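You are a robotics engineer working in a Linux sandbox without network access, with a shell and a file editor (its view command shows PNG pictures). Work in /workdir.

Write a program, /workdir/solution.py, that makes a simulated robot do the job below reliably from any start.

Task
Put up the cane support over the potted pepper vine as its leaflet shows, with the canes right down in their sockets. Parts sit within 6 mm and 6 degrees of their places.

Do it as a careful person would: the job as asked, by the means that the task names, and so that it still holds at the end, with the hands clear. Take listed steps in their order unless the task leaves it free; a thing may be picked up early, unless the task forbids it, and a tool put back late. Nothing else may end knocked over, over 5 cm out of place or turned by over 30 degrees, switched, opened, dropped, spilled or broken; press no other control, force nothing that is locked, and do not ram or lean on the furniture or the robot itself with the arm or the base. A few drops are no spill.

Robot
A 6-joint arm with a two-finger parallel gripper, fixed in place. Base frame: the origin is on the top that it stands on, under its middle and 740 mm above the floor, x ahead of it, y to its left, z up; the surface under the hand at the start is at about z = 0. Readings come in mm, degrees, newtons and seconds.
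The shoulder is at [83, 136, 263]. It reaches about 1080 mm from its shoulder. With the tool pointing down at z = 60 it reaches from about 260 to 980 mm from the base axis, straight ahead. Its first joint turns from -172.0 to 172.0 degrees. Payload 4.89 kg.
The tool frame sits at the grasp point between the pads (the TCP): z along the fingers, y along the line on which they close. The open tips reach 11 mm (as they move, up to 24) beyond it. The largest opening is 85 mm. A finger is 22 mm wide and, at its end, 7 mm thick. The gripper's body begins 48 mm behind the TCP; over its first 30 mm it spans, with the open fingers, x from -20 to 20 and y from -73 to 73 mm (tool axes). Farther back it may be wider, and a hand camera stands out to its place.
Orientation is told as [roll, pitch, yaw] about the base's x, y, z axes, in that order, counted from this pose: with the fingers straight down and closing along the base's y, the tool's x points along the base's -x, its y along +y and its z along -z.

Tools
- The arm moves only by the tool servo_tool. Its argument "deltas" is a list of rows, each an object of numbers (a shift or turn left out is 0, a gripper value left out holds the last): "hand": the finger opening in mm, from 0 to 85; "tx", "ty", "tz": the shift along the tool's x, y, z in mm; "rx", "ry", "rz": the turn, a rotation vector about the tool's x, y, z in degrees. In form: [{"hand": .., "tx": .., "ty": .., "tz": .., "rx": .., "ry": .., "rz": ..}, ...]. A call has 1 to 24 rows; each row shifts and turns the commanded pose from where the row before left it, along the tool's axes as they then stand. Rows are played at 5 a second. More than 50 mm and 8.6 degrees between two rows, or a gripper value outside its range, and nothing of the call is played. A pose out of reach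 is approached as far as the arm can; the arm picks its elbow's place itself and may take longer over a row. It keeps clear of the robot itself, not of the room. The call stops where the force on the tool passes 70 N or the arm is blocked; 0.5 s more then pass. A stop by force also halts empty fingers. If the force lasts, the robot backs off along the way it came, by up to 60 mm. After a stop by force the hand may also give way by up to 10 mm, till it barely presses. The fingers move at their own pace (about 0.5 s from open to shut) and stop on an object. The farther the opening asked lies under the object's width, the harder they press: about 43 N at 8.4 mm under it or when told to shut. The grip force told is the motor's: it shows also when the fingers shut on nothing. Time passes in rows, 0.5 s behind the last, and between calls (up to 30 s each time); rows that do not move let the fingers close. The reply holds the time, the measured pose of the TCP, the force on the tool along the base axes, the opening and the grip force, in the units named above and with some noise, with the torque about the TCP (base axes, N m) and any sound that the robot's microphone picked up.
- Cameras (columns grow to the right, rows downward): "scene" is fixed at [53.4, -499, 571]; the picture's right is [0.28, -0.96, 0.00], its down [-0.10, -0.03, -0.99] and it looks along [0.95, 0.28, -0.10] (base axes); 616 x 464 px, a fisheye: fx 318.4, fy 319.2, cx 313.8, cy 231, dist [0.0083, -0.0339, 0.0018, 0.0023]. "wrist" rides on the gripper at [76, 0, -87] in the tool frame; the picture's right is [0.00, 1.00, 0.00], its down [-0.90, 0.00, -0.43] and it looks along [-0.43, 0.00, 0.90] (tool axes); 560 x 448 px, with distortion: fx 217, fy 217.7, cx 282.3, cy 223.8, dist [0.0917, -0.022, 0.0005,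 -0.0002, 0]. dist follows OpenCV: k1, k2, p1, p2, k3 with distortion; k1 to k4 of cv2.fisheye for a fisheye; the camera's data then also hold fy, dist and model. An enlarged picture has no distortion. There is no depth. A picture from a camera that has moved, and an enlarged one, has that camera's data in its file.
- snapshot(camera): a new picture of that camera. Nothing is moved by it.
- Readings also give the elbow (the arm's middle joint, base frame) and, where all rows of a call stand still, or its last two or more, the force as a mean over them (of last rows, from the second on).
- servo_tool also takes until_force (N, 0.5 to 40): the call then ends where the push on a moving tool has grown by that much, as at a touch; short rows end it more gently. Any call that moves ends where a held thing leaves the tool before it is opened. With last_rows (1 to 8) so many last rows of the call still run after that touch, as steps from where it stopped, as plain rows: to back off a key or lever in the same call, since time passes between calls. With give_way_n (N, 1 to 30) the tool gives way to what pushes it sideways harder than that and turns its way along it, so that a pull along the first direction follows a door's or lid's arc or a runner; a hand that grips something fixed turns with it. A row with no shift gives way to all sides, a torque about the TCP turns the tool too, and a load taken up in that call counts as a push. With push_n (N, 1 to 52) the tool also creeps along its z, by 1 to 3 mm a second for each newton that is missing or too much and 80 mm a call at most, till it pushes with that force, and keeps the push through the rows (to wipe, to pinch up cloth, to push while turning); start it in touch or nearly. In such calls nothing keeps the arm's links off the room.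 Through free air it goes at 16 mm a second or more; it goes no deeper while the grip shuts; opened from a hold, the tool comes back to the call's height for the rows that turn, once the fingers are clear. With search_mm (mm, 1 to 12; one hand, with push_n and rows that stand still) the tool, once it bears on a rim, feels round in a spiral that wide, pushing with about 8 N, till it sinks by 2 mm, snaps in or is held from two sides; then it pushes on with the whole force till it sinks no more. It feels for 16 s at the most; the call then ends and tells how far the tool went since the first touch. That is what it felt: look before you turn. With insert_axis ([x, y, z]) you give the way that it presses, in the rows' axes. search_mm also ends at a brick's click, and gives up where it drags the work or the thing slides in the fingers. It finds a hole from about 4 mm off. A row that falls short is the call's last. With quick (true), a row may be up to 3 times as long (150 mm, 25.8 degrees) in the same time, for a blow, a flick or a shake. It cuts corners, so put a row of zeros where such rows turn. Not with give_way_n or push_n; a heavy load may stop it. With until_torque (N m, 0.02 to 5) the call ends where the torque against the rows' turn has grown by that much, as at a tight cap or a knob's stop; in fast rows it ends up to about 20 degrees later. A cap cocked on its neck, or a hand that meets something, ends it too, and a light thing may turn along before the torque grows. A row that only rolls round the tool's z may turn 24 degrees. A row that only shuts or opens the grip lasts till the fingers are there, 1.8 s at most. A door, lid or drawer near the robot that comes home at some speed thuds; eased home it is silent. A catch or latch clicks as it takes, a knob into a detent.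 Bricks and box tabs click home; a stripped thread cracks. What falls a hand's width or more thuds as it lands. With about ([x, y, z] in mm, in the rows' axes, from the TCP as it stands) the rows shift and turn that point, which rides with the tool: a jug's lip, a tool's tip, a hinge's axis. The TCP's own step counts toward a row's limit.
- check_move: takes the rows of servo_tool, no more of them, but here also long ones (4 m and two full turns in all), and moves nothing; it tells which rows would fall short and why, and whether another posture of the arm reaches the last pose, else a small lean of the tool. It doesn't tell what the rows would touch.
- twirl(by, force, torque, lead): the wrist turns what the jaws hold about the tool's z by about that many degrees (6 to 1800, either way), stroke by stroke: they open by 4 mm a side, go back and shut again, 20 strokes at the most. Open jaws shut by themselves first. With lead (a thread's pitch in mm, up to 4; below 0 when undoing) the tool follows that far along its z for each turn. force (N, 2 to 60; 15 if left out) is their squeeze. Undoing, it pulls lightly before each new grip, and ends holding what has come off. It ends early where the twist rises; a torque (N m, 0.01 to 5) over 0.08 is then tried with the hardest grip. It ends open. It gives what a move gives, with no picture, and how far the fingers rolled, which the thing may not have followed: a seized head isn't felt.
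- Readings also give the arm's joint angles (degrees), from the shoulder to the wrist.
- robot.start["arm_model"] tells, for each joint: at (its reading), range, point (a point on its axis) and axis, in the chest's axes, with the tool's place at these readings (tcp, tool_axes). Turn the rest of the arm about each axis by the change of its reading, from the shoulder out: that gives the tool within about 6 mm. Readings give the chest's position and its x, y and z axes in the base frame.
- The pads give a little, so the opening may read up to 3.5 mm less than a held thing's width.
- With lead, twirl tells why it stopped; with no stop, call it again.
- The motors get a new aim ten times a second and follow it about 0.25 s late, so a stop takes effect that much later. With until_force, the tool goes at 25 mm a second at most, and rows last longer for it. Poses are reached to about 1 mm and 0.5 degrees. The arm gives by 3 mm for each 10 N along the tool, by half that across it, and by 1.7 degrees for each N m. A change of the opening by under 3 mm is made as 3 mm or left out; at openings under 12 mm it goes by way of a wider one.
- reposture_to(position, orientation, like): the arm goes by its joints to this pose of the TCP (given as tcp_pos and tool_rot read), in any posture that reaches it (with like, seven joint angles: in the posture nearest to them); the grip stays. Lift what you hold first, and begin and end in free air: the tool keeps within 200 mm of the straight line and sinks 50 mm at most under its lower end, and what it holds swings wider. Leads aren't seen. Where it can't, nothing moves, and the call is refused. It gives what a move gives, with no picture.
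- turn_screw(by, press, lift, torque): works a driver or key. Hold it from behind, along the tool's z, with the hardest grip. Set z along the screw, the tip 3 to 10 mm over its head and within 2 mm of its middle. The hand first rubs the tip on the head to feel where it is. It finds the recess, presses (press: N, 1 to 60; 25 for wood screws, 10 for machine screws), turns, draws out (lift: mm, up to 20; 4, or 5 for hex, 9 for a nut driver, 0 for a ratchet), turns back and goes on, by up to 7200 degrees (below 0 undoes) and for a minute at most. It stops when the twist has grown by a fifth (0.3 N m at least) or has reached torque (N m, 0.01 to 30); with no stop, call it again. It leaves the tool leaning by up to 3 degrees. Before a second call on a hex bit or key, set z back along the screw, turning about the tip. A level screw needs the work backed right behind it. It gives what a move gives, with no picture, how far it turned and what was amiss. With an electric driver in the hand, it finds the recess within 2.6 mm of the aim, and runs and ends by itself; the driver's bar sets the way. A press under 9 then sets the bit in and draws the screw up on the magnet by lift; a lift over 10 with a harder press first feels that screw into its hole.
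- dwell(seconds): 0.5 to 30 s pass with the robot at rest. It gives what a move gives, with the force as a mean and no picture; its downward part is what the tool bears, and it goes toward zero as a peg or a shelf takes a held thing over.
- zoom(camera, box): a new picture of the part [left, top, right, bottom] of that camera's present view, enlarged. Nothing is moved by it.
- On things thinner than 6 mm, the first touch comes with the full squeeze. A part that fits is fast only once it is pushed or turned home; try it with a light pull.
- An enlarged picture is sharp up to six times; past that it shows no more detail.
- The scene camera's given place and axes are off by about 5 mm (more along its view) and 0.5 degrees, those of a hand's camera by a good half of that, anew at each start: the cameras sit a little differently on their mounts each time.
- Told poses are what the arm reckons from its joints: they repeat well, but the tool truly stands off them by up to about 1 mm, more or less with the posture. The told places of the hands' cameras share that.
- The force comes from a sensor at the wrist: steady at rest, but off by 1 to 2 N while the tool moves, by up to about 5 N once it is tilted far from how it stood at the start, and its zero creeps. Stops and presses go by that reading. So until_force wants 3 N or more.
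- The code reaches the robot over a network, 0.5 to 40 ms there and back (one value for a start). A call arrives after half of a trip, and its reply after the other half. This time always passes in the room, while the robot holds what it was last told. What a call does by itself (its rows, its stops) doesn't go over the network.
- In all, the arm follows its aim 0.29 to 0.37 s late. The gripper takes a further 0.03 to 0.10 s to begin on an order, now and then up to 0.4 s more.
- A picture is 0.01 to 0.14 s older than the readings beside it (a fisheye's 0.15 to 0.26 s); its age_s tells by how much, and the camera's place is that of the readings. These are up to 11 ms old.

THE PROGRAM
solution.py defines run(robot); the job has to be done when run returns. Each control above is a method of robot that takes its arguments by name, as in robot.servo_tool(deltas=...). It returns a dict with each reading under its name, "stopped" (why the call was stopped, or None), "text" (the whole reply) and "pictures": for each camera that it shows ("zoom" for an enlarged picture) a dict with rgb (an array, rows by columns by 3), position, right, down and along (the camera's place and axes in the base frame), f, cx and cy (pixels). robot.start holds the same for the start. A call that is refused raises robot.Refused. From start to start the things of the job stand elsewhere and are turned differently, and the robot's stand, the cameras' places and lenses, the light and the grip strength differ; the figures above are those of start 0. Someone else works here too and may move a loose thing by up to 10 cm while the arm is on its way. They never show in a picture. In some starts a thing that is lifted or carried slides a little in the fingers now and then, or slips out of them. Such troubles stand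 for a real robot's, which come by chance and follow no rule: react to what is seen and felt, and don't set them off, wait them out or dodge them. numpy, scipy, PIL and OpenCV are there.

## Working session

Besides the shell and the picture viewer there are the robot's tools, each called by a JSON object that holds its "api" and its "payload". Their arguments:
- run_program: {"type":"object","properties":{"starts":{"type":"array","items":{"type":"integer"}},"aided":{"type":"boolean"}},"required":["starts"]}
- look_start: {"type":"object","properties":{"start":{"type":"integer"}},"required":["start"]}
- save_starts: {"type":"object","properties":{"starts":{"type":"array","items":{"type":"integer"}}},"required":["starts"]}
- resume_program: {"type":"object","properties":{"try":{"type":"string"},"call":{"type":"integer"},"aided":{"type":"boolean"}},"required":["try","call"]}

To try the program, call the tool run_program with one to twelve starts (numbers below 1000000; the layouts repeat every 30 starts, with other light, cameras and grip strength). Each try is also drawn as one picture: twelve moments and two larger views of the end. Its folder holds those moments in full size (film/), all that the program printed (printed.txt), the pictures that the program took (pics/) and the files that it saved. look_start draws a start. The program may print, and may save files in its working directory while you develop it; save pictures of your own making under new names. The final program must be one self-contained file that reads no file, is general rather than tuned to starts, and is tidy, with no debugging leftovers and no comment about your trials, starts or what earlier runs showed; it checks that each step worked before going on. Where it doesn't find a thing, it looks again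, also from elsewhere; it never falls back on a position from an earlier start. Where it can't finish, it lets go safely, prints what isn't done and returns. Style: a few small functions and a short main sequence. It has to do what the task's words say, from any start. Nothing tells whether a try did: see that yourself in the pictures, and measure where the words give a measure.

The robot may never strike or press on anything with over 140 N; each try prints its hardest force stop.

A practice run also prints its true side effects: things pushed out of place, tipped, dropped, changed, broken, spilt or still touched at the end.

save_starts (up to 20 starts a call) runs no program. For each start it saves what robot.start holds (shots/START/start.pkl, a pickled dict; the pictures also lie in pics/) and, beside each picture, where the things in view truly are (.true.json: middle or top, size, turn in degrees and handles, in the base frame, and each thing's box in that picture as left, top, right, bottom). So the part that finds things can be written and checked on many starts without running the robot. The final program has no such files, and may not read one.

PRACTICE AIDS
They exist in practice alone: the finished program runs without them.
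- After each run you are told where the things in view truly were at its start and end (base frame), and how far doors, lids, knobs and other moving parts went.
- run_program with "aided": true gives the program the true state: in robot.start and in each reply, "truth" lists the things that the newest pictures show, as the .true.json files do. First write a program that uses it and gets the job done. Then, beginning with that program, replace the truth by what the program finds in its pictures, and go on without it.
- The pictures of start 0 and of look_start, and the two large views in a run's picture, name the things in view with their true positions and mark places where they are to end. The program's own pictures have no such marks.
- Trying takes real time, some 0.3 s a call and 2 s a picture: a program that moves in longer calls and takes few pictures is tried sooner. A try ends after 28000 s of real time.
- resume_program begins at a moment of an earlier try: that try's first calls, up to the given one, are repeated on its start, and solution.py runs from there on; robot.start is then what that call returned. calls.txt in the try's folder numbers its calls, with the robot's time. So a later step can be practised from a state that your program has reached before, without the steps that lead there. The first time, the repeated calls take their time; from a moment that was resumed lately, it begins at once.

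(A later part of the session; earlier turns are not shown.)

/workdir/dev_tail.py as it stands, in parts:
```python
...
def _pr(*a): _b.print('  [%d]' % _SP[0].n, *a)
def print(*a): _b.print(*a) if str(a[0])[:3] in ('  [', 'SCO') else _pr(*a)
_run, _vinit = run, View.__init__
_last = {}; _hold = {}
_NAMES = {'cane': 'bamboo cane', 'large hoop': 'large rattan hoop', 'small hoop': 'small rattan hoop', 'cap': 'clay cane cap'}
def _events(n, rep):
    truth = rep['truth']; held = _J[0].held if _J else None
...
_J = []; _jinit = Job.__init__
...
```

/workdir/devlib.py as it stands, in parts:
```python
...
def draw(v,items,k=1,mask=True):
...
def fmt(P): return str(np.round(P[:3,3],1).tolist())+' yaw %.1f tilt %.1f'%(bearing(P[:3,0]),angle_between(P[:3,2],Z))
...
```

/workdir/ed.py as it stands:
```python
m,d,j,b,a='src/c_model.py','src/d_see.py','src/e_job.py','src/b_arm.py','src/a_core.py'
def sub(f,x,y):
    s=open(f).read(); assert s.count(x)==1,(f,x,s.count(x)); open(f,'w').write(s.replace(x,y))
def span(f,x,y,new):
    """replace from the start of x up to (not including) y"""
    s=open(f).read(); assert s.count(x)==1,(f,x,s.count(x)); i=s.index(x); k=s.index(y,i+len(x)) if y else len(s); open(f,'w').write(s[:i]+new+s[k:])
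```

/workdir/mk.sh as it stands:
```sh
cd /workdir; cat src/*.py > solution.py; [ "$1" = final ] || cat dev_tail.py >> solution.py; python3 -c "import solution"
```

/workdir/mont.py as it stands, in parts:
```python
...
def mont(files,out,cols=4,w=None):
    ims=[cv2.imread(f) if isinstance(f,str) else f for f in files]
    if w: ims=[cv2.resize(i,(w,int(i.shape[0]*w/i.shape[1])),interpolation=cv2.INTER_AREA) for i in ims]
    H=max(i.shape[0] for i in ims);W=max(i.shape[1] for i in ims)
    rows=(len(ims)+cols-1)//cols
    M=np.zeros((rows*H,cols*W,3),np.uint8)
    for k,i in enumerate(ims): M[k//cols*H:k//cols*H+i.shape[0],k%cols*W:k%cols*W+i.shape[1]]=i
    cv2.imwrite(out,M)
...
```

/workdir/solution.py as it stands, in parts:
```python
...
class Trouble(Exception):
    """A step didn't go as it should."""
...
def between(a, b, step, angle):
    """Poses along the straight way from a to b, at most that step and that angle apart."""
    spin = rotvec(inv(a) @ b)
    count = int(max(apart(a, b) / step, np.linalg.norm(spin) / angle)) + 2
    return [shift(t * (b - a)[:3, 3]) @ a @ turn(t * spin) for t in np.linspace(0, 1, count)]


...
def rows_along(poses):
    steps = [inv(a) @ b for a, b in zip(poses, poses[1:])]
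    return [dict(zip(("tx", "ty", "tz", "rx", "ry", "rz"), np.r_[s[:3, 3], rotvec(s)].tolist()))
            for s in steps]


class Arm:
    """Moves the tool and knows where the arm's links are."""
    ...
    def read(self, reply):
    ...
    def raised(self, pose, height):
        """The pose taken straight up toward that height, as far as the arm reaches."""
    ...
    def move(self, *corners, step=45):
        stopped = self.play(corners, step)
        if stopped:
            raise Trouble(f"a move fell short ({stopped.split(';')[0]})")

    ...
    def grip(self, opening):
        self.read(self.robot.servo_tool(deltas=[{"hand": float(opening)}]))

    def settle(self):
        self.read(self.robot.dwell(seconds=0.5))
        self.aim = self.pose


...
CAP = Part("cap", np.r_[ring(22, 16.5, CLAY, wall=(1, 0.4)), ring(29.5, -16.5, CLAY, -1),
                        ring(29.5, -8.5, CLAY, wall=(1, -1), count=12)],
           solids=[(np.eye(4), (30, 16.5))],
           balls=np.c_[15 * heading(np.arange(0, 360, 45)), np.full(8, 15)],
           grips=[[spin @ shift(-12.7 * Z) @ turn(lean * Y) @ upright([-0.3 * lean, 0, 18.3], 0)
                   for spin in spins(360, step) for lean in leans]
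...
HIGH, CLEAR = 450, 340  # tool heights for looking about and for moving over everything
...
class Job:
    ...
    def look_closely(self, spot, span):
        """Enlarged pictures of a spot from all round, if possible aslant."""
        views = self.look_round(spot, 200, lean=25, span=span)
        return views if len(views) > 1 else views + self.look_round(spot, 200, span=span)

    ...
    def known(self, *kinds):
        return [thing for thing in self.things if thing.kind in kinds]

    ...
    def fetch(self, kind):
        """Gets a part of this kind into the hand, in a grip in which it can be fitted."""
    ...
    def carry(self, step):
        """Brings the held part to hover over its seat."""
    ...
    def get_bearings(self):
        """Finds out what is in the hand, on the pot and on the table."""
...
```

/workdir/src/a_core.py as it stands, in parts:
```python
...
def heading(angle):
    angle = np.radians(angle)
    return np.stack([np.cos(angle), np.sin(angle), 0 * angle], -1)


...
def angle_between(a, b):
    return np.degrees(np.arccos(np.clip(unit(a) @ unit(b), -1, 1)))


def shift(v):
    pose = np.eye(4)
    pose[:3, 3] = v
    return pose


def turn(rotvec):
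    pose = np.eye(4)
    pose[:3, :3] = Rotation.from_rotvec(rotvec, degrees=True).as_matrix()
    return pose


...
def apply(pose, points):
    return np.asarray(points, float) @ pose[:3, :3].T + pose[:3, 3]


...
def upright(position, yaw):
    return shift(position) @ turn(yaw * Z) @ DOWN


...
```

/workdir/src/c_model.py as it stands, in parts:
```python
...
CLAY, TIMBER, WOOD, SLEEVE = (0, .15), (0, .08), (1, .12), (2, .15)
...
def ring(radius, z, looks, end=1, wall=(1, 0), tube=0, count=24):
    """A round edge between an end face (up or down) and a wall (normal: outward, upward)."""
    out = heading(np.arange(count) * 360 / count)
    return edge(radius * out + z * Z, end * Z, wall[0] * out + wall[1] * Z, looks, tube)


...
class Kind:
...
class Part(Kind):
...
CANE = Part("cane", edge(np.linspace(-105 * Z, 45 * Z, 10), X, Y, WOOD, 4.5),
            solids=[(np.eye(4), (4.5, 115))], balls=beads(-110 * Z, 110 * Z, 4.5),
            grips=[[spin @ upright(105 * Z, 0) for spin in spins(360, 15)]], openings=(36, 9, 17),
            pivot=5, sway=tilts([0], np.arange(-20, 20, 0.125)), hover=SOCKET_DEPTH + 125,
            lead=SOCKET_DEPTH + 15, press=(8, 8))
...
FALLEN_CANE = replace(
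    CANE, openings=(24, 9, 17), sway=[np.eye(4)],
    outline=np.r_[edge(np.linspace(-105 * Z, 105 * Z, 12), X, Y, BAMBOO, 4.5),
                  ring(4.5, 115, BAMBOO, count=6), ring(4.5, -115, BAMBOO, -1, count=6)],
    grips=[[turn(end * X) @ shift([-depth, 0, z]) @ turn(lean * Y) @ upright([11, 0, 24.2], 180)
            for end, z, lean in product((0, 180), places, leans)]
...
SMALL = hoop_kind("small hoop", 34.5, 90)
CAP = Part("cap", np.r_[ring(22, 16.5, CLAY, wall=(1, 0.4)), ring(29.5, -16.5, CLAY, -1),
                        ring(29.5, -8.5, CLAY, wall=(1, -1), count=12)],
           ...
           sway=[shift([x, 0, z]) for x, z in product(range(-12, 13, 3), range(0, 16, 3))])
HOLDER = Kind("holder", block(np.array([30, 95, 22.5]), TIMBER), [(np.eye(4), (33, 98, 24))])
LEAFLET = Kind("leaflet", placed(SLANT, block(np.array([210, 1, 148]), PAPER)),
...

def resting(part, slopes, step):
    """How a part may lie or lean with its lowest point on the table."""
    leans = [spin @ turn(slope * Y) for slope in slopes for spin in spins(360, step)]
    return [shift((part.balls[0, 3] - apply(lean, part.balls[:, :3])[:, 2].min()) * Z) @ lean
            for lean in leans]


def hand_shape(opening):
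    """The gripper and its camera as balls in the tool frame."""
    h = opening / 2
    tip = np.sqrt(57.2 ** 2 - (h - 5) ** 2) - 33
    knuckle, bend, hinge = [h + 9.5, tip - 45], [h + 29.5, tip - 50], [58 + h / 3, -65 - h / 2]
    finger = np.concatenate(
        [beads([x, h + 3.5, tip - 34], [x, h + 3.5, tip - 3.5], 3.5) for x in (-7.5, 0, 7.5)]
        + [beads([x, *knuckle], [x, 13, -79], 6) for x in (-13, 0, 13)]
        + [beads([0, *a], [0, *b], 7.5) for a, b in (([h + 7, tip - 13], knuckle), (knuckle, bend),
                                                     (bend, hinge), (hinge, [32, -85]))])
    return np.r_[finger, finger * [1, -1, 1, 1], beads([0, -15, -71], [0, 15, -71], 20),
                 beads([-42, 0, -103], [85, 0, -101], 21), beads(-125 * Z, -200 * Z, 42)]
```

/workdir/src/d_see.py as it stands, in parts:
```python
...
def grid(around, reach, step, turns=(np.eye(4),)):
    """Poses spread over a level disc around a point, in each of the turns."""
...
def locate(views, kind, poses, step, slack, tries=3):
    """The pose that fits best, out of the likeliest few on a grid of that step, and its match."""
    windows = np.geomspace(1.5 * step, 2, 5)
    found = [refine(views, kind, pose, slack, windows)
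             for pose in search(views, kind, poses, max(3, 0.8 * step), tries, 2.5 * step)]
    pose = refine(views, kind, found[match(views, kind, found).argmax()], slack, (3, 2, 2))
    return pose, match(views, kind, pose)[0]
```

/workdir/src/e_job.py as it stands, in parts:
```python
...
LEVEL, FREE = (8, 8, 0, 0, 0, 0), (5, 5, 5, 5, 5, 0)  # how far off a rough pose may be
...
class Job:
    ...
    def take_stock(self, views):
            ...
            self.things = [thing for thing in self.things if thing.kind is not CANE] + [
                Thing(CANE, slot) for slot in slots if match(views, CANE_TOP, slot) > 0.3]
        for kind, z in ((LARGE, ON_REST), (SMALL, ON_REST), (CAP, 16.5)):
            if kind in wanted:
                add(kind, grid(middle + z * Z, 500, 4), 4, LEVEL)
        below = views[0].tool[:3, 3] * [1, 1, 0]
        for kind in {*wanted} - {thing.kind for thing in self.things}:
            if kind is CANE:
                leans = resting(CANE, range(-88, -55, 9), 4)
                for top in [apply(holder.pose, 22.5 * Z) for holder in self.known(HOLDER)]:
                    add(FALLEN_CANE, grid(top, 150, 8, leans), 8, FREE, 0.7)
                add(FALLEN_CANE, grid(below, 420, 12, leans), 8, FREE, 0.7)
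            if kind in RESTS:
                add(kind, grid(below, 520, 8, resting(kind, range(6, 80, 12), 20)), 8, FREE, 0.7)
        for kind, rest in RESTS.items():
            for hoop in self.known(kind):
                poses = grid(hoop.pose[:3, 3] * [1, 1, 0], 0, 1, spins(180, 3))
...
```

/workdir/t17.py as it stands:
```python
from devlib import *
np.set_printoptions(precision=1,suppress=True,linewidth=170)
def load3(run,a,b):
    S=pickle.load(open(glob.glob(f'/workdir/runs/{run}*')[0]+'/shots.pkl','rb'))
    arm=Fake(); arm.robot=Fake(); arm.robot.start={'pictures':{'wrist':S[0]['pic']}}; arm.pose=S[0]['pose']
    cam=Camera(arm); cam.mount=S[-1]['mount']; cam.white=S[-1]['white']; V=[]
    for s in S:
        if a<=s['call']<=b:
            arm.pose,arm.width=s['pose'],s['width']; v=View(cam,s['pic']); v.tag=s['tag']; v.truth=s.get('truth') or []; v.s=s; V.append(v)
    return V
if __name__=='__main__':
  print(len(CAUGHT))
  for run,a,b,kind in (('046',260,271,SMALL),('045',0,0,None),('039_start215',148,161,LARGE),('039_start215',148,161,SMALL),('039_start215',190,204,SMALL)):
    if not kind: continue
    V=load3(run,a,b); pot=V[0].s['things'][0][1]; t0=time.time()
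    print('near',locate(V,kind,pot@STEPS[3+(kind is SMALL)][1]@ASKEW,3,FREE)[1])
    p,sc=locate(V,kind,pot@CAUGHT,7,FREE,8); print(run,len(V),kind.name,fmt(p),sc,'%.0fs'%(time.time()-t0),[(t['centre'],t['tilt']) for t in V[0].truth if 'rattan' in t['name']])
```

View /workdir/pics/m1.png

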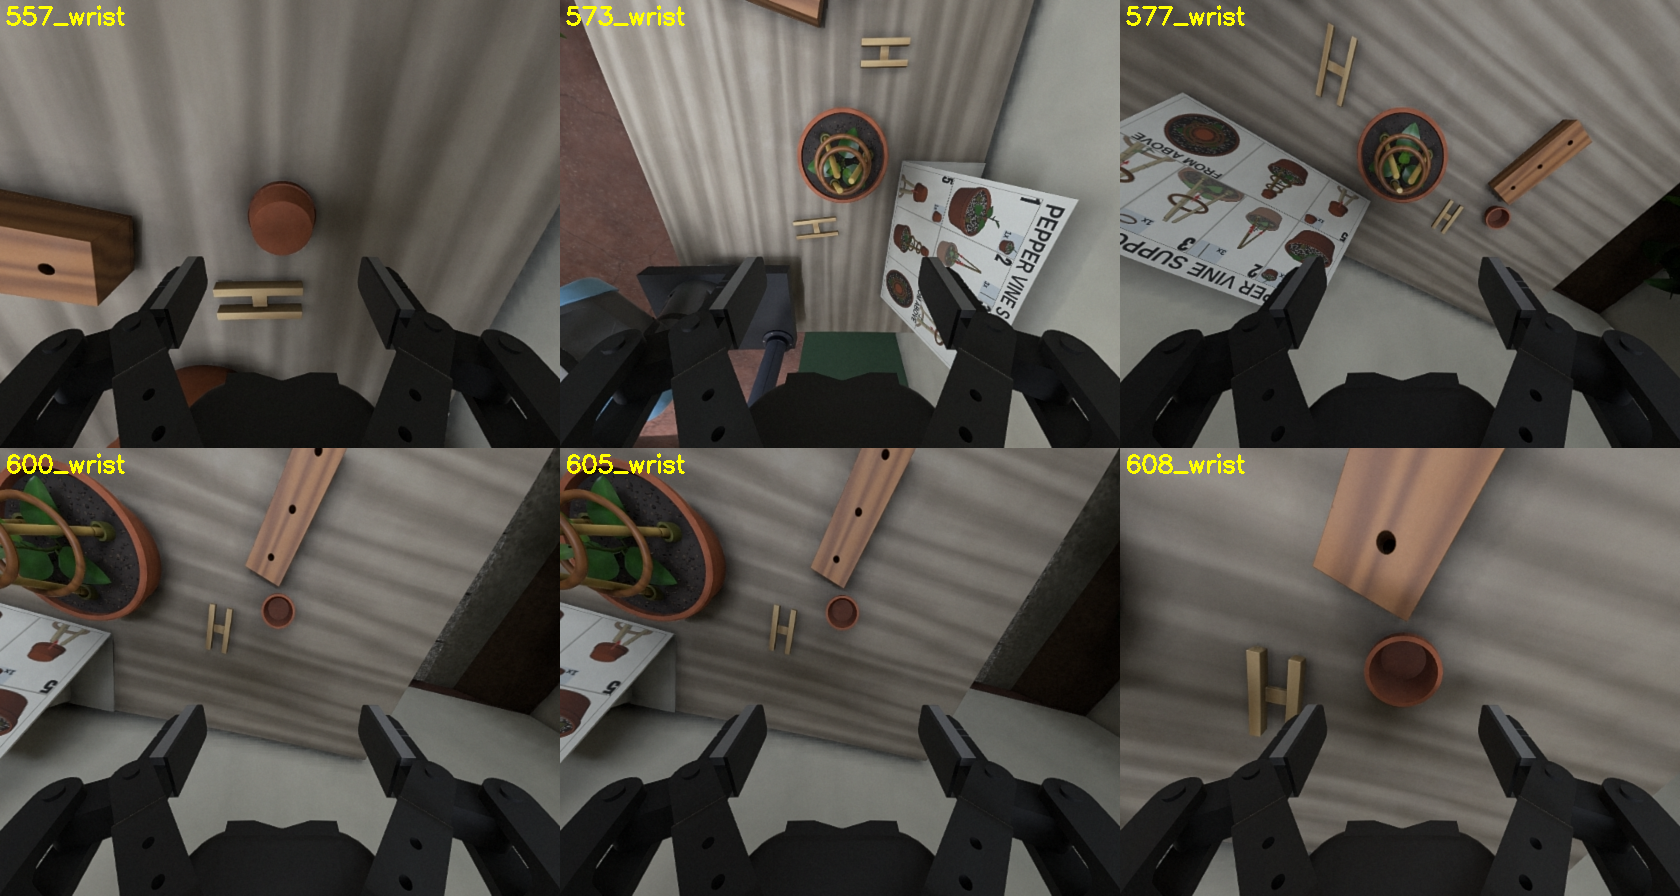

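```bash
cd /workdir && cat > exp9.py <<'E'

# drop the cap at a random point of its way, and take pictures of how it lies
_rng = np.random.default_rng(); _armed = []; _play = Arm.play
def _play2(self, corners, step=45, **guard):
    if not _armed: return _play(self, corners, step, **guard)
    _armed.pop(); poses = [self.aim]
    for corner in corners: poses += between(poses[-1], corner, step, 8)[1:]
    rows = rows_along(poses)[:24]; pot = _J[0].pot.pose[:2, 3]
    ok = [k for k in range(1, len(rows)) if np.linalg.norm(poses[min(k + 2, len(rows))][:2, 3] - pot) > 130] or [0]
    k = int(_rng.choice(ok)); rows[k]['hand'] = 70.
    self.read(self.robot.servo_tool(deltas=rows[:k + 3])); self.settle(); self.grip(0)
    raise Trouble('dropped at %s' % poses[k][:3, 3].round(0))
Arm.play = _play2; _events = lambda n, rep: None; _score = lambda t: None
def _run(robot):
    job = Job(robot)
    for _ in range(3):
        with suppress(Trouble): job.get_bearings(); break
    job.review = lambda: None
    for _ in range(4):
        job.fetch(CAP); _armed.append(1)
        try: job.carry(5)
        except Trouble as e: msg = str(e)
        job.held = None; job.arm.move(job.arm.raised(job.arm.aim, CLEAR)); job.arm.grip(85); seen = []
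        _lk = job.camera.look
        def lk(*a): v = _lk(*a); seen.extend(t for t in robot.truth if 'cap' in t['name']); return v
        job.camera.look = lk; job.get_bearings(); job.camera.look = _lk
        if not seen: _pr(msg, 'not seen'); return
        t = seen[-1]; _pr(msg, t['centre'], 'tilt', t['tilt'], 'found', [k.pose[:3, 3].round(0) for k in job.known(CAP)])
        job.look_closely(np.array(t['centre']), 200)
        if t['tilt'] > 5: return
E
sh mk.sh; cat exp9.py >> solution.py; python3 -c "import solution"
```

```text
(no output)
```

{"api": "run_program", "payload": {"starts": [300,301,303,306,309,311,314,322], "aided": true}}

```text
start 300: the program ran to its end; ended at 200 s after 133 calls; force stops 0; side effects: none; picture: runs/066_start300/film.png
truly, at the start (base frame, mm): pepper vine pot middle [468.0, -354.0, 84.0], turned -180.0 degrees; bamboo cane middle [741.0, -224.0, 120.0], turned -171.0 degrees; bamboo cane middle [751.0, -288.0, 120.0], turned -171.0 degrees; bamboo cane middle [762.0, -352.0, 120.0], turned -171.0 degrees; large rattan hoop middle [288.0, -385.0, 16.0], turned -151.0 degrees; small rattan hoop middle [643.0, -416.0, 16.0], turned 174.0 degrees; clay cane cap middle [572.0, -207.0, 17.0], turned -38.0 degrees; cane holder middle [752.0, -288.0, 23.0], turned -171.0 degrees; large hoop rest middle [288.0, -385.0, 6.0], turned -151.0 degrees; small hoop rest middle [643.0, -416.0, 6.0], turned 174.0 degrees
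truly, at the end (base frame, mm): pepper vine pot middle [468.0, -354.0, 84.0], turned -180.0 degrees; bamboo cane middle [741.0, -224.0, 120.0], turned -171.0 degrees; bamboo cane middle [751.0, -288.0, 120.0], turned -171.0 degrees; bamboo cane middle [762.0, -352.0, 120.0], turned -171.0 degrees; small rattan hoop middle [643.0, -416.0, 16.0], turned 174.0 degrees; clay cane cap middle [461.0, -145.0, 17.0], turned 121.0 degrees; small hoop rest middle [643.0, -416.0, 6.0], turned 174.0 degrees; cane holder middle [752.0, -288.0, 23.0], turned -171.0 degrees; pepper vine support leaflet middle [214.0, -583.0, 133.0], turned 180.0 degrees
  [64] dropped at [ 572. -207.  125.] [572.0, -207.0, 17.0] tilt 0 found [array([ 572., -207.,   16.])]
  [119] dropped at [ 491. -175.  297.] [461.0, -145.0, 17.0] tilt 180 found [array([ 459., -137.,   16.])]

start 301: the program ran to its end; ended at 328 s after 209 calls; force stops 0; side effects: pv cap was dropped, not set down; picture: runs/066_start301/film.png
truly, at the start (base frame, mm): pepper vine pot middle [329.0, -287.0, 84.0], turned -179.0 degrees; bamboo cane middle [609.0, -123.0, 120.0], turned 178.0 degrees; bamboo cane middle [607.0, -188.0, 120.0], turned 178.0 degrees; bamboo cane middle [604.0, -253.0, 120.0], turned 178.0 degrees; large rattan hoop middle [148.0, -274.0, 16.0], turned -151.0 degrees; small rattan hoop middle [354.0, -478.0, 16.0], turned 151.0 degrees; clay cane cap middle [378.0, -74.0, 17.0], turned -138.0 degrees; small hoop rest middle [354.0, -478.0, 6.0], turned 151.0 degrees; pepper vine support leaflet middle [50.0, -530.0, 133.0], turned 177.0 degrees
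truly, at the end (base frame, mm): pepper vine pot middle [329.0, -287.0, 84.0], turned -179.0 degrees; bamboo cane middle [609.0, -123.0, 120.0], turned 178.0 degrees; bamboo cane middle [607.0, -188.0, 120.0], turned 178.0 degrees; bamboo cane middle [604.0, -253.0, 120.0], turned 178.0 degrees; large rattan hoop middle [148.0, -274.0, 16.0], turned -151.0 degrees; small rattan hoop middle [354.0, -478.0, 16.0], turned 151.0 degrees; clay cane cap middle [402.0, -96.0, 17.0], turned -167.0 degrees; cane holder middle [607.0, -188.0, 23.0], turned 178.0 degrees; large hoop rest middle [148.0, -274.0, 6.0], turned -151.0 degrees; small hoop rest middle [354.0, -478.0, 6.0], turned 151.0 degrees
  [64] dropped at [378. -73. 211.] [379.0, -73.0, 17.0] tilt 0 found [array([378., -72.,  16.])]
  [109] dropped at [380. -73. 169.] [401.0, -83.0, 17.0] tilt 0 found [array([401., -82.,  16.])]
  [154] dropped at [402. -82. 168.] [403.0, -84.0, 17.0] tilt 0 found [array([402., -83.,  16.])]
  [199] dropped at [404. -83. 340.] [402.0, -96.0, 17.0] tilt 0 found [array([401., -96.,  16.])]

start 303: the program ran to its end; ended at 335 s after 218 calls; force stops 0; side effects: pv cap was dropped, not set down; picture: runs/066_start303/film.png
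truly, at the start (base frame, mm): pepper vine pot middle [417.0, -353.0, 84.0], turned -178.0 degrees; bamboo cane middle [716.0, -322.0, 120.0], turned -174.0 degrees; bamboo cane middle [723.0, -387.0, 120.0], turned -174.0 degrees; bamboo cane middle [730.0, -452.0, 120.0], turned -174.0 degrees; large rattan hoop middle [220.0, -395.0, 16.0], turned -176.0 degrees; small rattan hoop middle [574.0, -462.0, 16.0], turned 168.0 degrees; clay cane cap middle [611.0, -262.0, 17.0], turned 6.0 degrees; small hoop rest middle [574.0, -462.0, 6.0], turned 168.0 degrees; cane holder middle [724.0, -387.0, 23.0], turned -174.0 degrees; large hoop rest middle [220.0, -395.0, 6.0], turned -176.0 degrees
truly, at the end (base frame, mm): pepper vine pot middle [417.0, -353.0, 84.0], turned -178.0 degrees; bamboo cane middle [717.0, -322.0, 120.0], turned -174.0 degrees; bamboo cane middle [723.0, -387.0, 120.0], turned -174.0 degrees; bamboo cane middle [730.0, -452.0, 120.0], turned -174.0 degrees; large rattan hoop middle [220.0, -395.0, 16.0], turned -176.0 degrees; small rattan hoop middle [574.0, -462.0, 16.0], turned 168.0 degrees; clay cane cap middle [726.0, -262.0, 17.0], turned -19.0 degrees; cane holder middle [724.0, -387.0, 23.0], turned -174.0 degrees; small hoop rest middle [574.0, -462.0, 6.0], turned 168.0 degrees
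  [64] dropped at [ 612. -262.  126.] [632.0, -258.0, 17.0] tilt 0 found [array([ 632., -259.,   16.])]
  [111] dropped at [ 632. -257.  297.] [631.0, -258.0, 17.0] tilt 0 found [array([ 632., -258.,   16.])]
  [158] dropped at [ 632. -257.  211.] [630.0, -257.0, 17.0] tilt 0 found [array([ 631., -257.,   16.])]
  [205] dropped at [ 630. -257.  297.] [726.0, -262.0, 17.0] tilt 0 found [array([ 726., -262.,   16.])]

start 306: the program ran to its end; ended at 351 s after 238 calls; force stops 0; side effects: pv cap was dropped, not set down; picture: runs/066_start306/film.png
truly, at the start (base frame, mm): pepper vine pot middle [507.0, -165.0, 84.0], turned -49.0 degrees; bamboo cane middle [246.0, 21.0, 120.0], turned -63.0 degrees; bamboo cane middle [304.0, 50.0, 120.0], turned -63.0 degrees; bamboo cane middle [362.0, 80.0, 120.0], turned -63.0 degrees; large rattan hoop middle [628.0, -357.0, 16.0], turned -77.0 degrees; small rattan hoop middle [598.0, 20.0, 16.0], turned -76.0 degrees; clay cane cap middle [300.0, -241.0, 17.0], turned 162.0 degrees; cane holder middle [304.0, 50.0, 23.0], turned -63.0 degrees; small hoop rest middle [598.0, 20.0, 6.0], turned -76.0 degrees
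truly, at the end (base frame, mm): pepper vine pot middle [507.0, -165.0, 84.0], turned -49.0 degrees; bamboo cane middle [251.0, 19.0, 120.0], turned -74.0 degrees; bamboo cane middle [304.0, 51.0, 120.0], turned -63.0 degrees; bamboo cane middle [362.0, 80.0, 120.0], turned -63.0 degrees; large rattan hoop middle [628.0, -357.0, 16.0], turned -77.0 degrees; small rattan hoop middle [598.0, 20.0, 16.0], turned -76.0 degrees; clay cane cap middle [367.0, -254.0, 17.0], turned 159.0 degrees; large hoop rest middle [628.0, -357.0, 6.0], turned -77.0 degrees; cane holder middle [305.0, 50.0, 23.0], turned -63.0 degrees; small hoop rest middle [598.0, 20.0, 6.0], turned -76.0 degrees
  [65] dropped at [ 300. -240.  211.] [301.0, -240.0, 17.0] tilt 0 found [array([ 300., -242.,   16.])]
  [117] dropped at [ 300. -239.  212.] [321.0, -237.0, 17.0] tilt 0 found [array([ 321., -238.,   16.])]
  [168] dropped at [ 322. -236.  126.] [365.0, -242.0, 17.0] tilt 0 found [array([ 365., -243.,   16.])]
  [219] dropped at [ 365. -243.  254.] [367.0, -254.0, 17.0] tilt 0 found [array([ 367., -255.,   16.])]
  [224] CHECK  no clear posture reaches the last pose from here; it does with the tool turned by [-7.0, 12.0, -6.0] degrees about the base axes)
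  [225] CHECK  no clear posture reaches the last pose from here; it does with the tool turned by [-7.0, 12.0, -6.0] degrees about the base axes)

start 309: the program ran to its end; ended at 232 s after 147 calls; force stops 0; side effects: pv cap was dropped, not set down; picture: runs/066_start309/film.png
truly, at the start (base frame, mm): pepper vine pot middle [310.0, -483.0, 84.0], turned -100.0 degrees; bamboo cane middle [363.0, -193.0, 120.0], turned -86.0 degrees; bamboo cane middle [427.0, -188.0, 120.0], turned -86.0 degrees; bamboo cane middle [492.0, -184.0, 120.0], turned -86.0 degrees; large rattan hoop middle [340.0, -688.0, 16.0], turned -86.0 degrees; small rattan hoop middle [351.0, -301.0, 16.0], turned -108.0 degrees; clay cane cap middle [561.0, -439.0, 17.0], turned 52.0 degrees; cane holder middle [427.0, -188.0, 23.0], turned -86.0 degrees; small hoop rest middle [351.0, -301.0, 6.0], turned -108.0 degrees
truly, at the end (base frame, mm): pepper vine pot middle [310.0, -483.0, 84.0], turned -100.0 degrees; bamboo cane middle [363.0, -193.0, 120.0], turned -86.0 degrees; bamboo cane middle [492.0, -184.0, 120.0], turned -86.0 degrees; large rattan hoop middle [340.0, -688.0, 16.0], turned -86.0 degrees; small rattan hoop middle [351.0, -301.0, 16.0], turned -108.0 degrees; clay cane cap middle [559.0, -415.0, 17.0], turned 44.0 degrees; small hoop rest middle [351.0, -301.0, 6.0], turned -108.0 degrees; cane holder middle [427.0, -188.0, 23.0], turned -86.0 degrees; pepper vine support leaflet middle [580.0, -741.0, 133.0], turned -87.0 degrees; large hoop rest middle [340.0, -688.0, 6.0], turned -86.0 degrees
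  [72] dropped at [ 585. -417.  342.] [574.0, -349.0, 17.0] tilt 0 found [array([ 576., -349.,   16.])]
  [120] dropped at [ 575. -349.  254.] [562.0, -415.0, 17.0] tilt 0 found [array([ 564., -415.,   16.])]
  [147] STOP stopped in row 5: the held thing left the tool; the commanded pose is  [562.5, -414.8, 81.6] 6.4
  [147] TROUBLE a move fell short (stopped in row 5: the held thing left the tool)

start 311: the program ran to its end; ended at 329 s after 219 calls; force stops 0; side effects: pv cap was dropped, not set down; picture: runs/066_start311/film.png
truly, at the start (base frame, mm): pepper vine pot middle [360.0, -474.0, 84.0], turned -89.0 degrees; bamboo cane middle [159.0, -263.0, 120.0], turned -99.0 degrees; bamboo cane middle [223.0, -274.0, 120.0], turned -99.0 degrees; bamboo cane middle [287.0, -284.0, 120.0], turned -99.0 degrees; large rattan hoop middle [268.0, -698.0, 16.0], turned -123.0 degrees; small rattan hoop middle [425.0, -326.0, 16.0], turned -92.0 degrees; clay cane cap middle [190.0, -567.0, 17.0], turned -84.0 degrees
truly, at the end (base frame, mm): pepper vine pot middle [360.0, -474.0, 84.0], turned -89.0 degrees; bamboo cane middle [159.0, -263.0, 120.0], turned -99.0 degrees; bamboo cane middle [223.0, -274.0, 120.0], turned -99.0 degrees; bamboo cane middle [287.0, -284.0, 120.0], turned -99.0 degrees; large rattan hoop middle [268.0, -698.0, 16.0], turned -123.0 degrees; small rattan hoop middle [425.0, -326.0, 16.0], turned -92.0 degrees; clay cane cap middle [282.0, -588.0, 17.0], turned -65.0 degrees; large hoop rest middle [268.0, -698.0, 6.0], turned -123.0 degrees; pepper vine support leaflet middle [573.0, -768.0, 133.0], turned -89.0 degrees; cane holder middle [223.0, -273.0, 23.0], turned -99.0 degrees; small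 hoop rest middle [425.0, -326.0, 6.0], turned -92.0 degrees
  [64] dropped at [ 192. -566.  125.] [190.0, -567.0, 17.0] tilt 0 found [array([ 189., -565.,   16.])]
  [112] dropped at [ 189. -566.  297.] [181.0, -568.0, 17.0] tilt 0 found [array([ 181., -567.,   16.])]
  [160] dropped at [ 182. -568.  297.] [282.0, -585.0, 17.0] tilt 0 found [array([ 281., -585.,   16.])]
  [207] dropped at [ 283. -585.  211.] [282.0, -588.0, 17.0] tilt 0 found [array([ 281., -586.,   16.])]

start 314: the program ran to its end; ended at 68 s after 43 calls; force stops 0; side effects: none; picture: runs/066_start314/film.png
truly, at the start (base frame, mm): pepper vine pot middle [372.0, -347.0, 84.0], turned -178.0 degrees; bamboo cane middle [646.0, -183.0, 120.0], turned -167.0 degrees; bamboo cane middle [661.0, -246.0, 120.0], turned -167.0 degrees; bamboo cane middle [676.0, -309.0, 120.0], turned -167.0 degrees; large rattan hoop middle [175.0, -331.0, 16.0], turned 168.0 degrees; small rattan hoop middle [529.0, -430.0, 16.0], turned 174.0 degrees; clay cane cap middle [315.0, -161.0, 17.0], turned 7.0 degrees; cane holder middle [662.0, -246.0, 23.0], turned -167.0 degrees; small hoop rest middle [529.0, -430.0, 6.0], turned 174.0 degrees; large hoop rest middle [175.0, -331.0, 6.0], turned 168.0 degrees
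truly, at the end (base frame, mm): pepper vine pot middle [372.0, -347.0, 84.0], turned -178.0 degrees; bamboo cane middle [646.0, -183.0, 120.0], turned -167.0 degrees; bamboo cane middle [661.0, -246.0, 120.0], turned -167.0 degrees; bamboo cane middle [676.0, -309.0, 120.0], turned -167.0 degrees; large rattan hoop middle [175.0, -331.0, 16.0], turned 168.0 degrees; small rattan hoop middle [529.0, -430.0, 16.0], turned 174.0 degrees; clay cane cap middle [310.0, -161.0, 17.0], turned 9.0 degrees; large hoop rest middle [175.0, -331.0, 6.0], turned 168.0 degrees; small hoop rest middle [529.0, -430.0, 6.0], turned 174.0 degrees; cane holder middle [662.0, -246.0, 23.0], turned -167.0 degrees
  [43] STOP stopped in row 4: the held thing left the tool; the commanded pose is  [315.9, -161.2, 82.2] 0.0
  [43] TROUBLE a move fell short (stopped in row 4: the held thing left the tool)

start 322: the program ran to its end; ended at 69 s after 43 calls; force stops 0; side effects: none; picture: runs/066_start322/film.png
truly, at the start (base frame, mm): pepper vine pot middle [368.0, -337.0, 84.0], turned -175.0 degrees; bamboo cane middle [583.0, -144.0, 120.0], turned -128.0 degrees; bamboo cane middle [635.0, -184.0, 120.0], turned -128.0 degrees; bamboo cane middle [686.0, -224.0, 120.0], turned -128.0 degrees; large rattan hoop middle [184.0, -396.0, 16.0], turned 175.0 degrees; small rattan hoop middle [577.0, -413.0, 16.0], turned -157.0 degrees; clay cane cap middle [688.0, -338.0, 17.0], turned 104.0 degrees; cane holder middle [635.0, -184.0, 23.0], turned -128.0 degrees
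truly, at the end (base frame, mm): pepper vine pot middle [368.0, -337.0, 84.0], turned -175.0 degrees; bamboo cane middle [583.0, -144.0, 120.0], turned -128.0 degrees; bamboo cane middle [635.0, -184.0, 120.0], turned -128.0 degrees; large rattan hoop middle [184.0, -396.0, 16.0], turned 175.0 degrees; small rattan hoop middle [577.0, -413.0, 16.0], turned -157.0 degrees; clay cane cap middle [671.0, -334.0, 17.0], turned 101.0 degrees; small hoop rest middle [577.0, -413.0, 6.0], turned -157.0 degrees; cane holder middle [635.0, -184.0, 23.0], turned -128.0 degrees
  [43] STOP stopped in row 5: the held thing left the tool; the commanded pose is  [688.0, -337.3, 83.1] 0.0
  [43] TROUBLE a move fell short (stopped in row 5: the held thing left the tool)
```

```bash
cd /workdir && cp -r src src_v6 && cat > e21.py <<'E'
from ed import *
span(m,'CAP = Part("cap"','HOLDER = Kind(','''# The cap is pinched by its rim: from its top if that is free, else from its side or its mouth.
CAP = Part("cap", np.r_[ring(22, 16.5, CLAY, wall=(1, 0.4)), ring(29.5, -16.5, CLAY, -1),
                        ring(29.5, -8.5, CLAY, wall=(1, -1), count=12),
                        ring(25.5, -16.5, CLAY, -1, (-1, 0), count=12)[:12]],
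           solids=[(np.eye(4), (30, 16.5))],
           balls=np.c_[15 * heading(np.arange(0, 360, 45)), np.full(8, 15)],
           grips=[[spin @ shift(-12.7 * Z) @ turn(lean * Y) @ upright([-aside * lean, 0, depth], 0)
                   for spin in spins(360, step) for lean in leans]
                  for step, leans, aside, depth in (
                      (15, (0, -20, 20), 0.3, 18.3), (7.5, range(-28, 29, 7), 0.3, 18.3),
                      (7.5, [-70], 0, 8), (7.5, [-140], 0, 8))],
           openings=(85, 58, 79), pivot=14, hover=50, press=(8, 5),
           sway=[shift([x, 0, z]) for x, z in product(range(-12, 13, 3), range(0, 16, 3))])
ON_ITS_SIDE = 107  # how far the cap's axis leans then
''')
span(m,'def resting(part','def hand_shape','''def resting(part, slopes, step):
    """How a part may lie or lean with its lowest point on the table."""
    leans = [spin @ turn(slope * Y) for slope in slopes for spin in spins(360, step)]
    points, radius = part.outline[:, 0], part.outline[:, 3, 0]
    return [shift(max(radius - apply(lean, points)[:, 2]) * Z) @ lean for lean in leans]


''')
sub(j,'leans = resting(CANE, range(-88, -55, 9), 4)','leans = resting(FALLEN_CANE, range(-88, -55, 9), 4)')
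E
python3 e21.py; cat > t40.py <<'E'
from t17 import *
from itertools import groupby
runs=sys.argv[1:]
for run in runs:
    V=load3(run,0,9999)
    groups=[]; 
    for v in V:
        z='dist' not in v.s['pic']
        if v.tag=='look_round' and v.s['call']>45:
            if groups and groups[-1][0]==z and v.s['call']-groups[-1][1][-1].s['call']<7: groups[-1][1].append(v)
            else: groups.append((z,[v]))
    for z,G in groups:
        t=[t for v in G for t in v.truth if 'cap' in t['name']]
        if not t or not z: continue
        t=t[0]; c=np.array(t['centre']); out=[]
        for s in (0,107,180):
            p,sc=locate(G,CAP,grid(c*[1,1,0]+[5,-6,0],20,4,resting(CAP,[s],15 if s==107 else 360)),4,FREE)
            out.append('%d: %.2f t%.0f e%.1f'%(s,sc,angle_between(p[:3,2],Z),np.linalg.norm(p[:3,3]-c)))
        print(run,len(G),'true',t['tilt'],' | '.join(out))
E
python3 t40.py 066_start300 066_start301 066_start303 066_start306 066_start309 066_start311
```

```text
066_start300 3 true 0 0: 0.88 t1 e0.9 | 107: 0.51 t117 e6.2 | 180: 0.54 t163 e8.7
066_start300 3 true 180 0: 0.67 t20 e8.7 | 107: 0.51 t112 e7.2 | 180: 0.76 t180 e0.6
066_start301 2 true 0 0: 0.88 t0 e0.7 | 107: 0.57 t121 e3.7 | 180: 0.72 t147 e7.8
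066_start301 2 true 0 0: 0.88 t0 e0.8 | 107: 0.56 t122 e5.3 | 180: 0.72 t147 e7.8
066_start301 2 true 0 0: 0.88 t0 e0.5 | 107: 0.57 t121 e6.0 | 180: 0.72 t146 e7.9
066_start301 2 true 0 0: 0.88 t0 e0.5 | 107: 0.54 t119 e5.8 | 180: 0.59 t157 e7.3
066_start303 3 true 0 0: 0.87 t0 e0.4 | 107: 0.48 t112 e4.9 | 180: 0.56 t161 e8.0
066_start303 3 true 0 0: 0.87 t0 e0.6 | 107: 0.50 t114 e5.1 | 180: 0.51 t158 e7.3
066_start303 3 true 0 0: 0.87 t0 e0.4 | 107: 0.47 t116 e5.7 | 180: 0.55 t159 e7.6
066_start303 3 true 0 0: 0.66 t0 e0.2 | 107: 0.40 t120 e5.4 | 180: 0.44 t166 e11.4
066_start306 4 true 0 0: 0.95 t3 e1.3 | 107: 0.49 t114 e4.6 | 180: 0.76 t170 e20.8
066_start306 4 true 0 0: 0.95 t3 e1.9 | 107: 0.50 t119 e3.6 | 180: 0.76 t171 e20.8
066_start306 4 true 0 0: 0.87 t3 e1.5 | 107: 0.44 t116 e5.7 | 180: 0.72 t170 e21.0
066_start306 1 true 0 0: 0.86 t3 e1.8 | 107: 0.83 t84 e7.4 | 180: 0.67 t154 e7.0
066_start306 3 true 0 0: 1.00 t1 e3.1 | 107: 0.48 t115 e7.1 | 180: 0.85 t180 e20.3
066_start309 3 true 0 0: 0.93 t2 e1.3 | 107: 0.51 t116 e3.1 | 180: 0.68 t170 e21.1
066_start309 3 true 0 0: 0.94 t1 e1.6 | 107: 0.51 t119 e9.5 | 180: 0.75 t169 e20.4
066_start311 3 true 0 0: 0.88 t1 e1.0 | 107: 0.60 t99 e1.5 | 180: 0.52 t159 e7.0
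066_start311 3 true 0 0: 0.88 t1 e0.5 | 107: 0.60 t100 e1.2 | 180: 0.54 t160 e7.8
066_start311 3 true 0 0: 0.85 t0 e0.6 | 107: 0.42 t117 e6.7 | 180: 0.53 t171 e8.9
066_start311 3 true 0 0: 0.84 t0 e1.4 | 107: 0.46 t116 e6.2 | 180: 0.54 t159 e7.8
```

```bash
cd /workdir && python3 - <<'E'
from ed import *
sub(m,'''ring(25.5, -16.5, CLAY, -1, (-1, 0), count=12)[:12]],''','''ring(25, -16.5, SLEEVE, -1, (-0.2, 1))[:24]],''')
E
cat > t41.py <<'E'
from t17 import *
V=[v for v in load3('066_start300',119,999) if 'dist' not in v.s['pic']]
t=[t for v in V for t in v.truth if 'cap' in t['name']][0]; c=np.array(t['centre'])
p,sc=locate(V,CAP,grid(c*[1,1,0],20,4,resting(CAP,[180],360)),4,FREE); print(fmt(p),sc,c)
ims=[draw(v,[(CAP,p)],2)[250:650,360:760] for v in V]
mont(ims,'pics/m1.png',3,400)
E
python3 t41.py; python3 t40.py 066_start300 066_start301 066_start306 066_start309
```

```text
[460.9, -145.1, 16.6] yaw -180.0 tilt 179.5 0.8415210578176711 [ 461. -145.   17.]
066_start300 3 true 0 0: 0.88 t1 e0.9 | 107: 0.46 t99 e1.7 | 180: 0.22 t157 e6.8
066_start300 3 true 180 0: 0.67 t20 e8.7 | 107: 0.48 t97 e19.5 | 180: 0.84 t180 e0.4
066_start301 2 true 0 0: 0.88 t0 e0.7 | 107: 0.55 t92 e2.5 | 180: 0.36 t149 e10.6
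066_start301 2 true 0 0: 0.88 t0 e0.8 | 107: 0.40 t95 e4.0 | 180: 0.37 t150 e10.4
066_start301 2 true 0 0: 0.88 t0 e0.5 | 107: 0.42 t96 e3.7 | 180: 0.38 t150 e10.7
066_start301 2 true 0 0: 0.88 t0 e0.5 | 107: 0.38 t106 e18.7 | 180: 0.32 t151 e7.8
066_start306 4 true 0 0: 0.95 t3 e1.3 | 107: 0.45 t114 e9.9 | 180: 0.34 t162 e18.1
066_start306 4 true 0 0: 0.95 t3 e1.9 | 107: 0.46 t111 e7.7 | 180: 0.39 t166 e19.9
066_start306 4 true 0 0: 0.87 t3 e1.5 | 107: 0.39 t117 e3.4 | 180: 0.38 t166 e20.5
066_start306 1 true 0 0: 0.86 t3 e1.8 | 107: 0.83 t84 e7.4 | 180: 0.48 t158 e6.5
066_start306 3 true 0 0: 1.00 t1 e3.1 | 107: 0.33 t125 e5.4 | 180: 0.40 t172 e20.3
066_start309 3 true 0 0: 0.93 t2 e1.3 | 107: 0.28 t108 e21.3 | 180: 0.35 t167 e21.2
066_start309 3 true 0 0: 0.94 t1 e1.6 | 107: 0.33 t105 e9.2 | 180: 0.23 t164 e18.6
```

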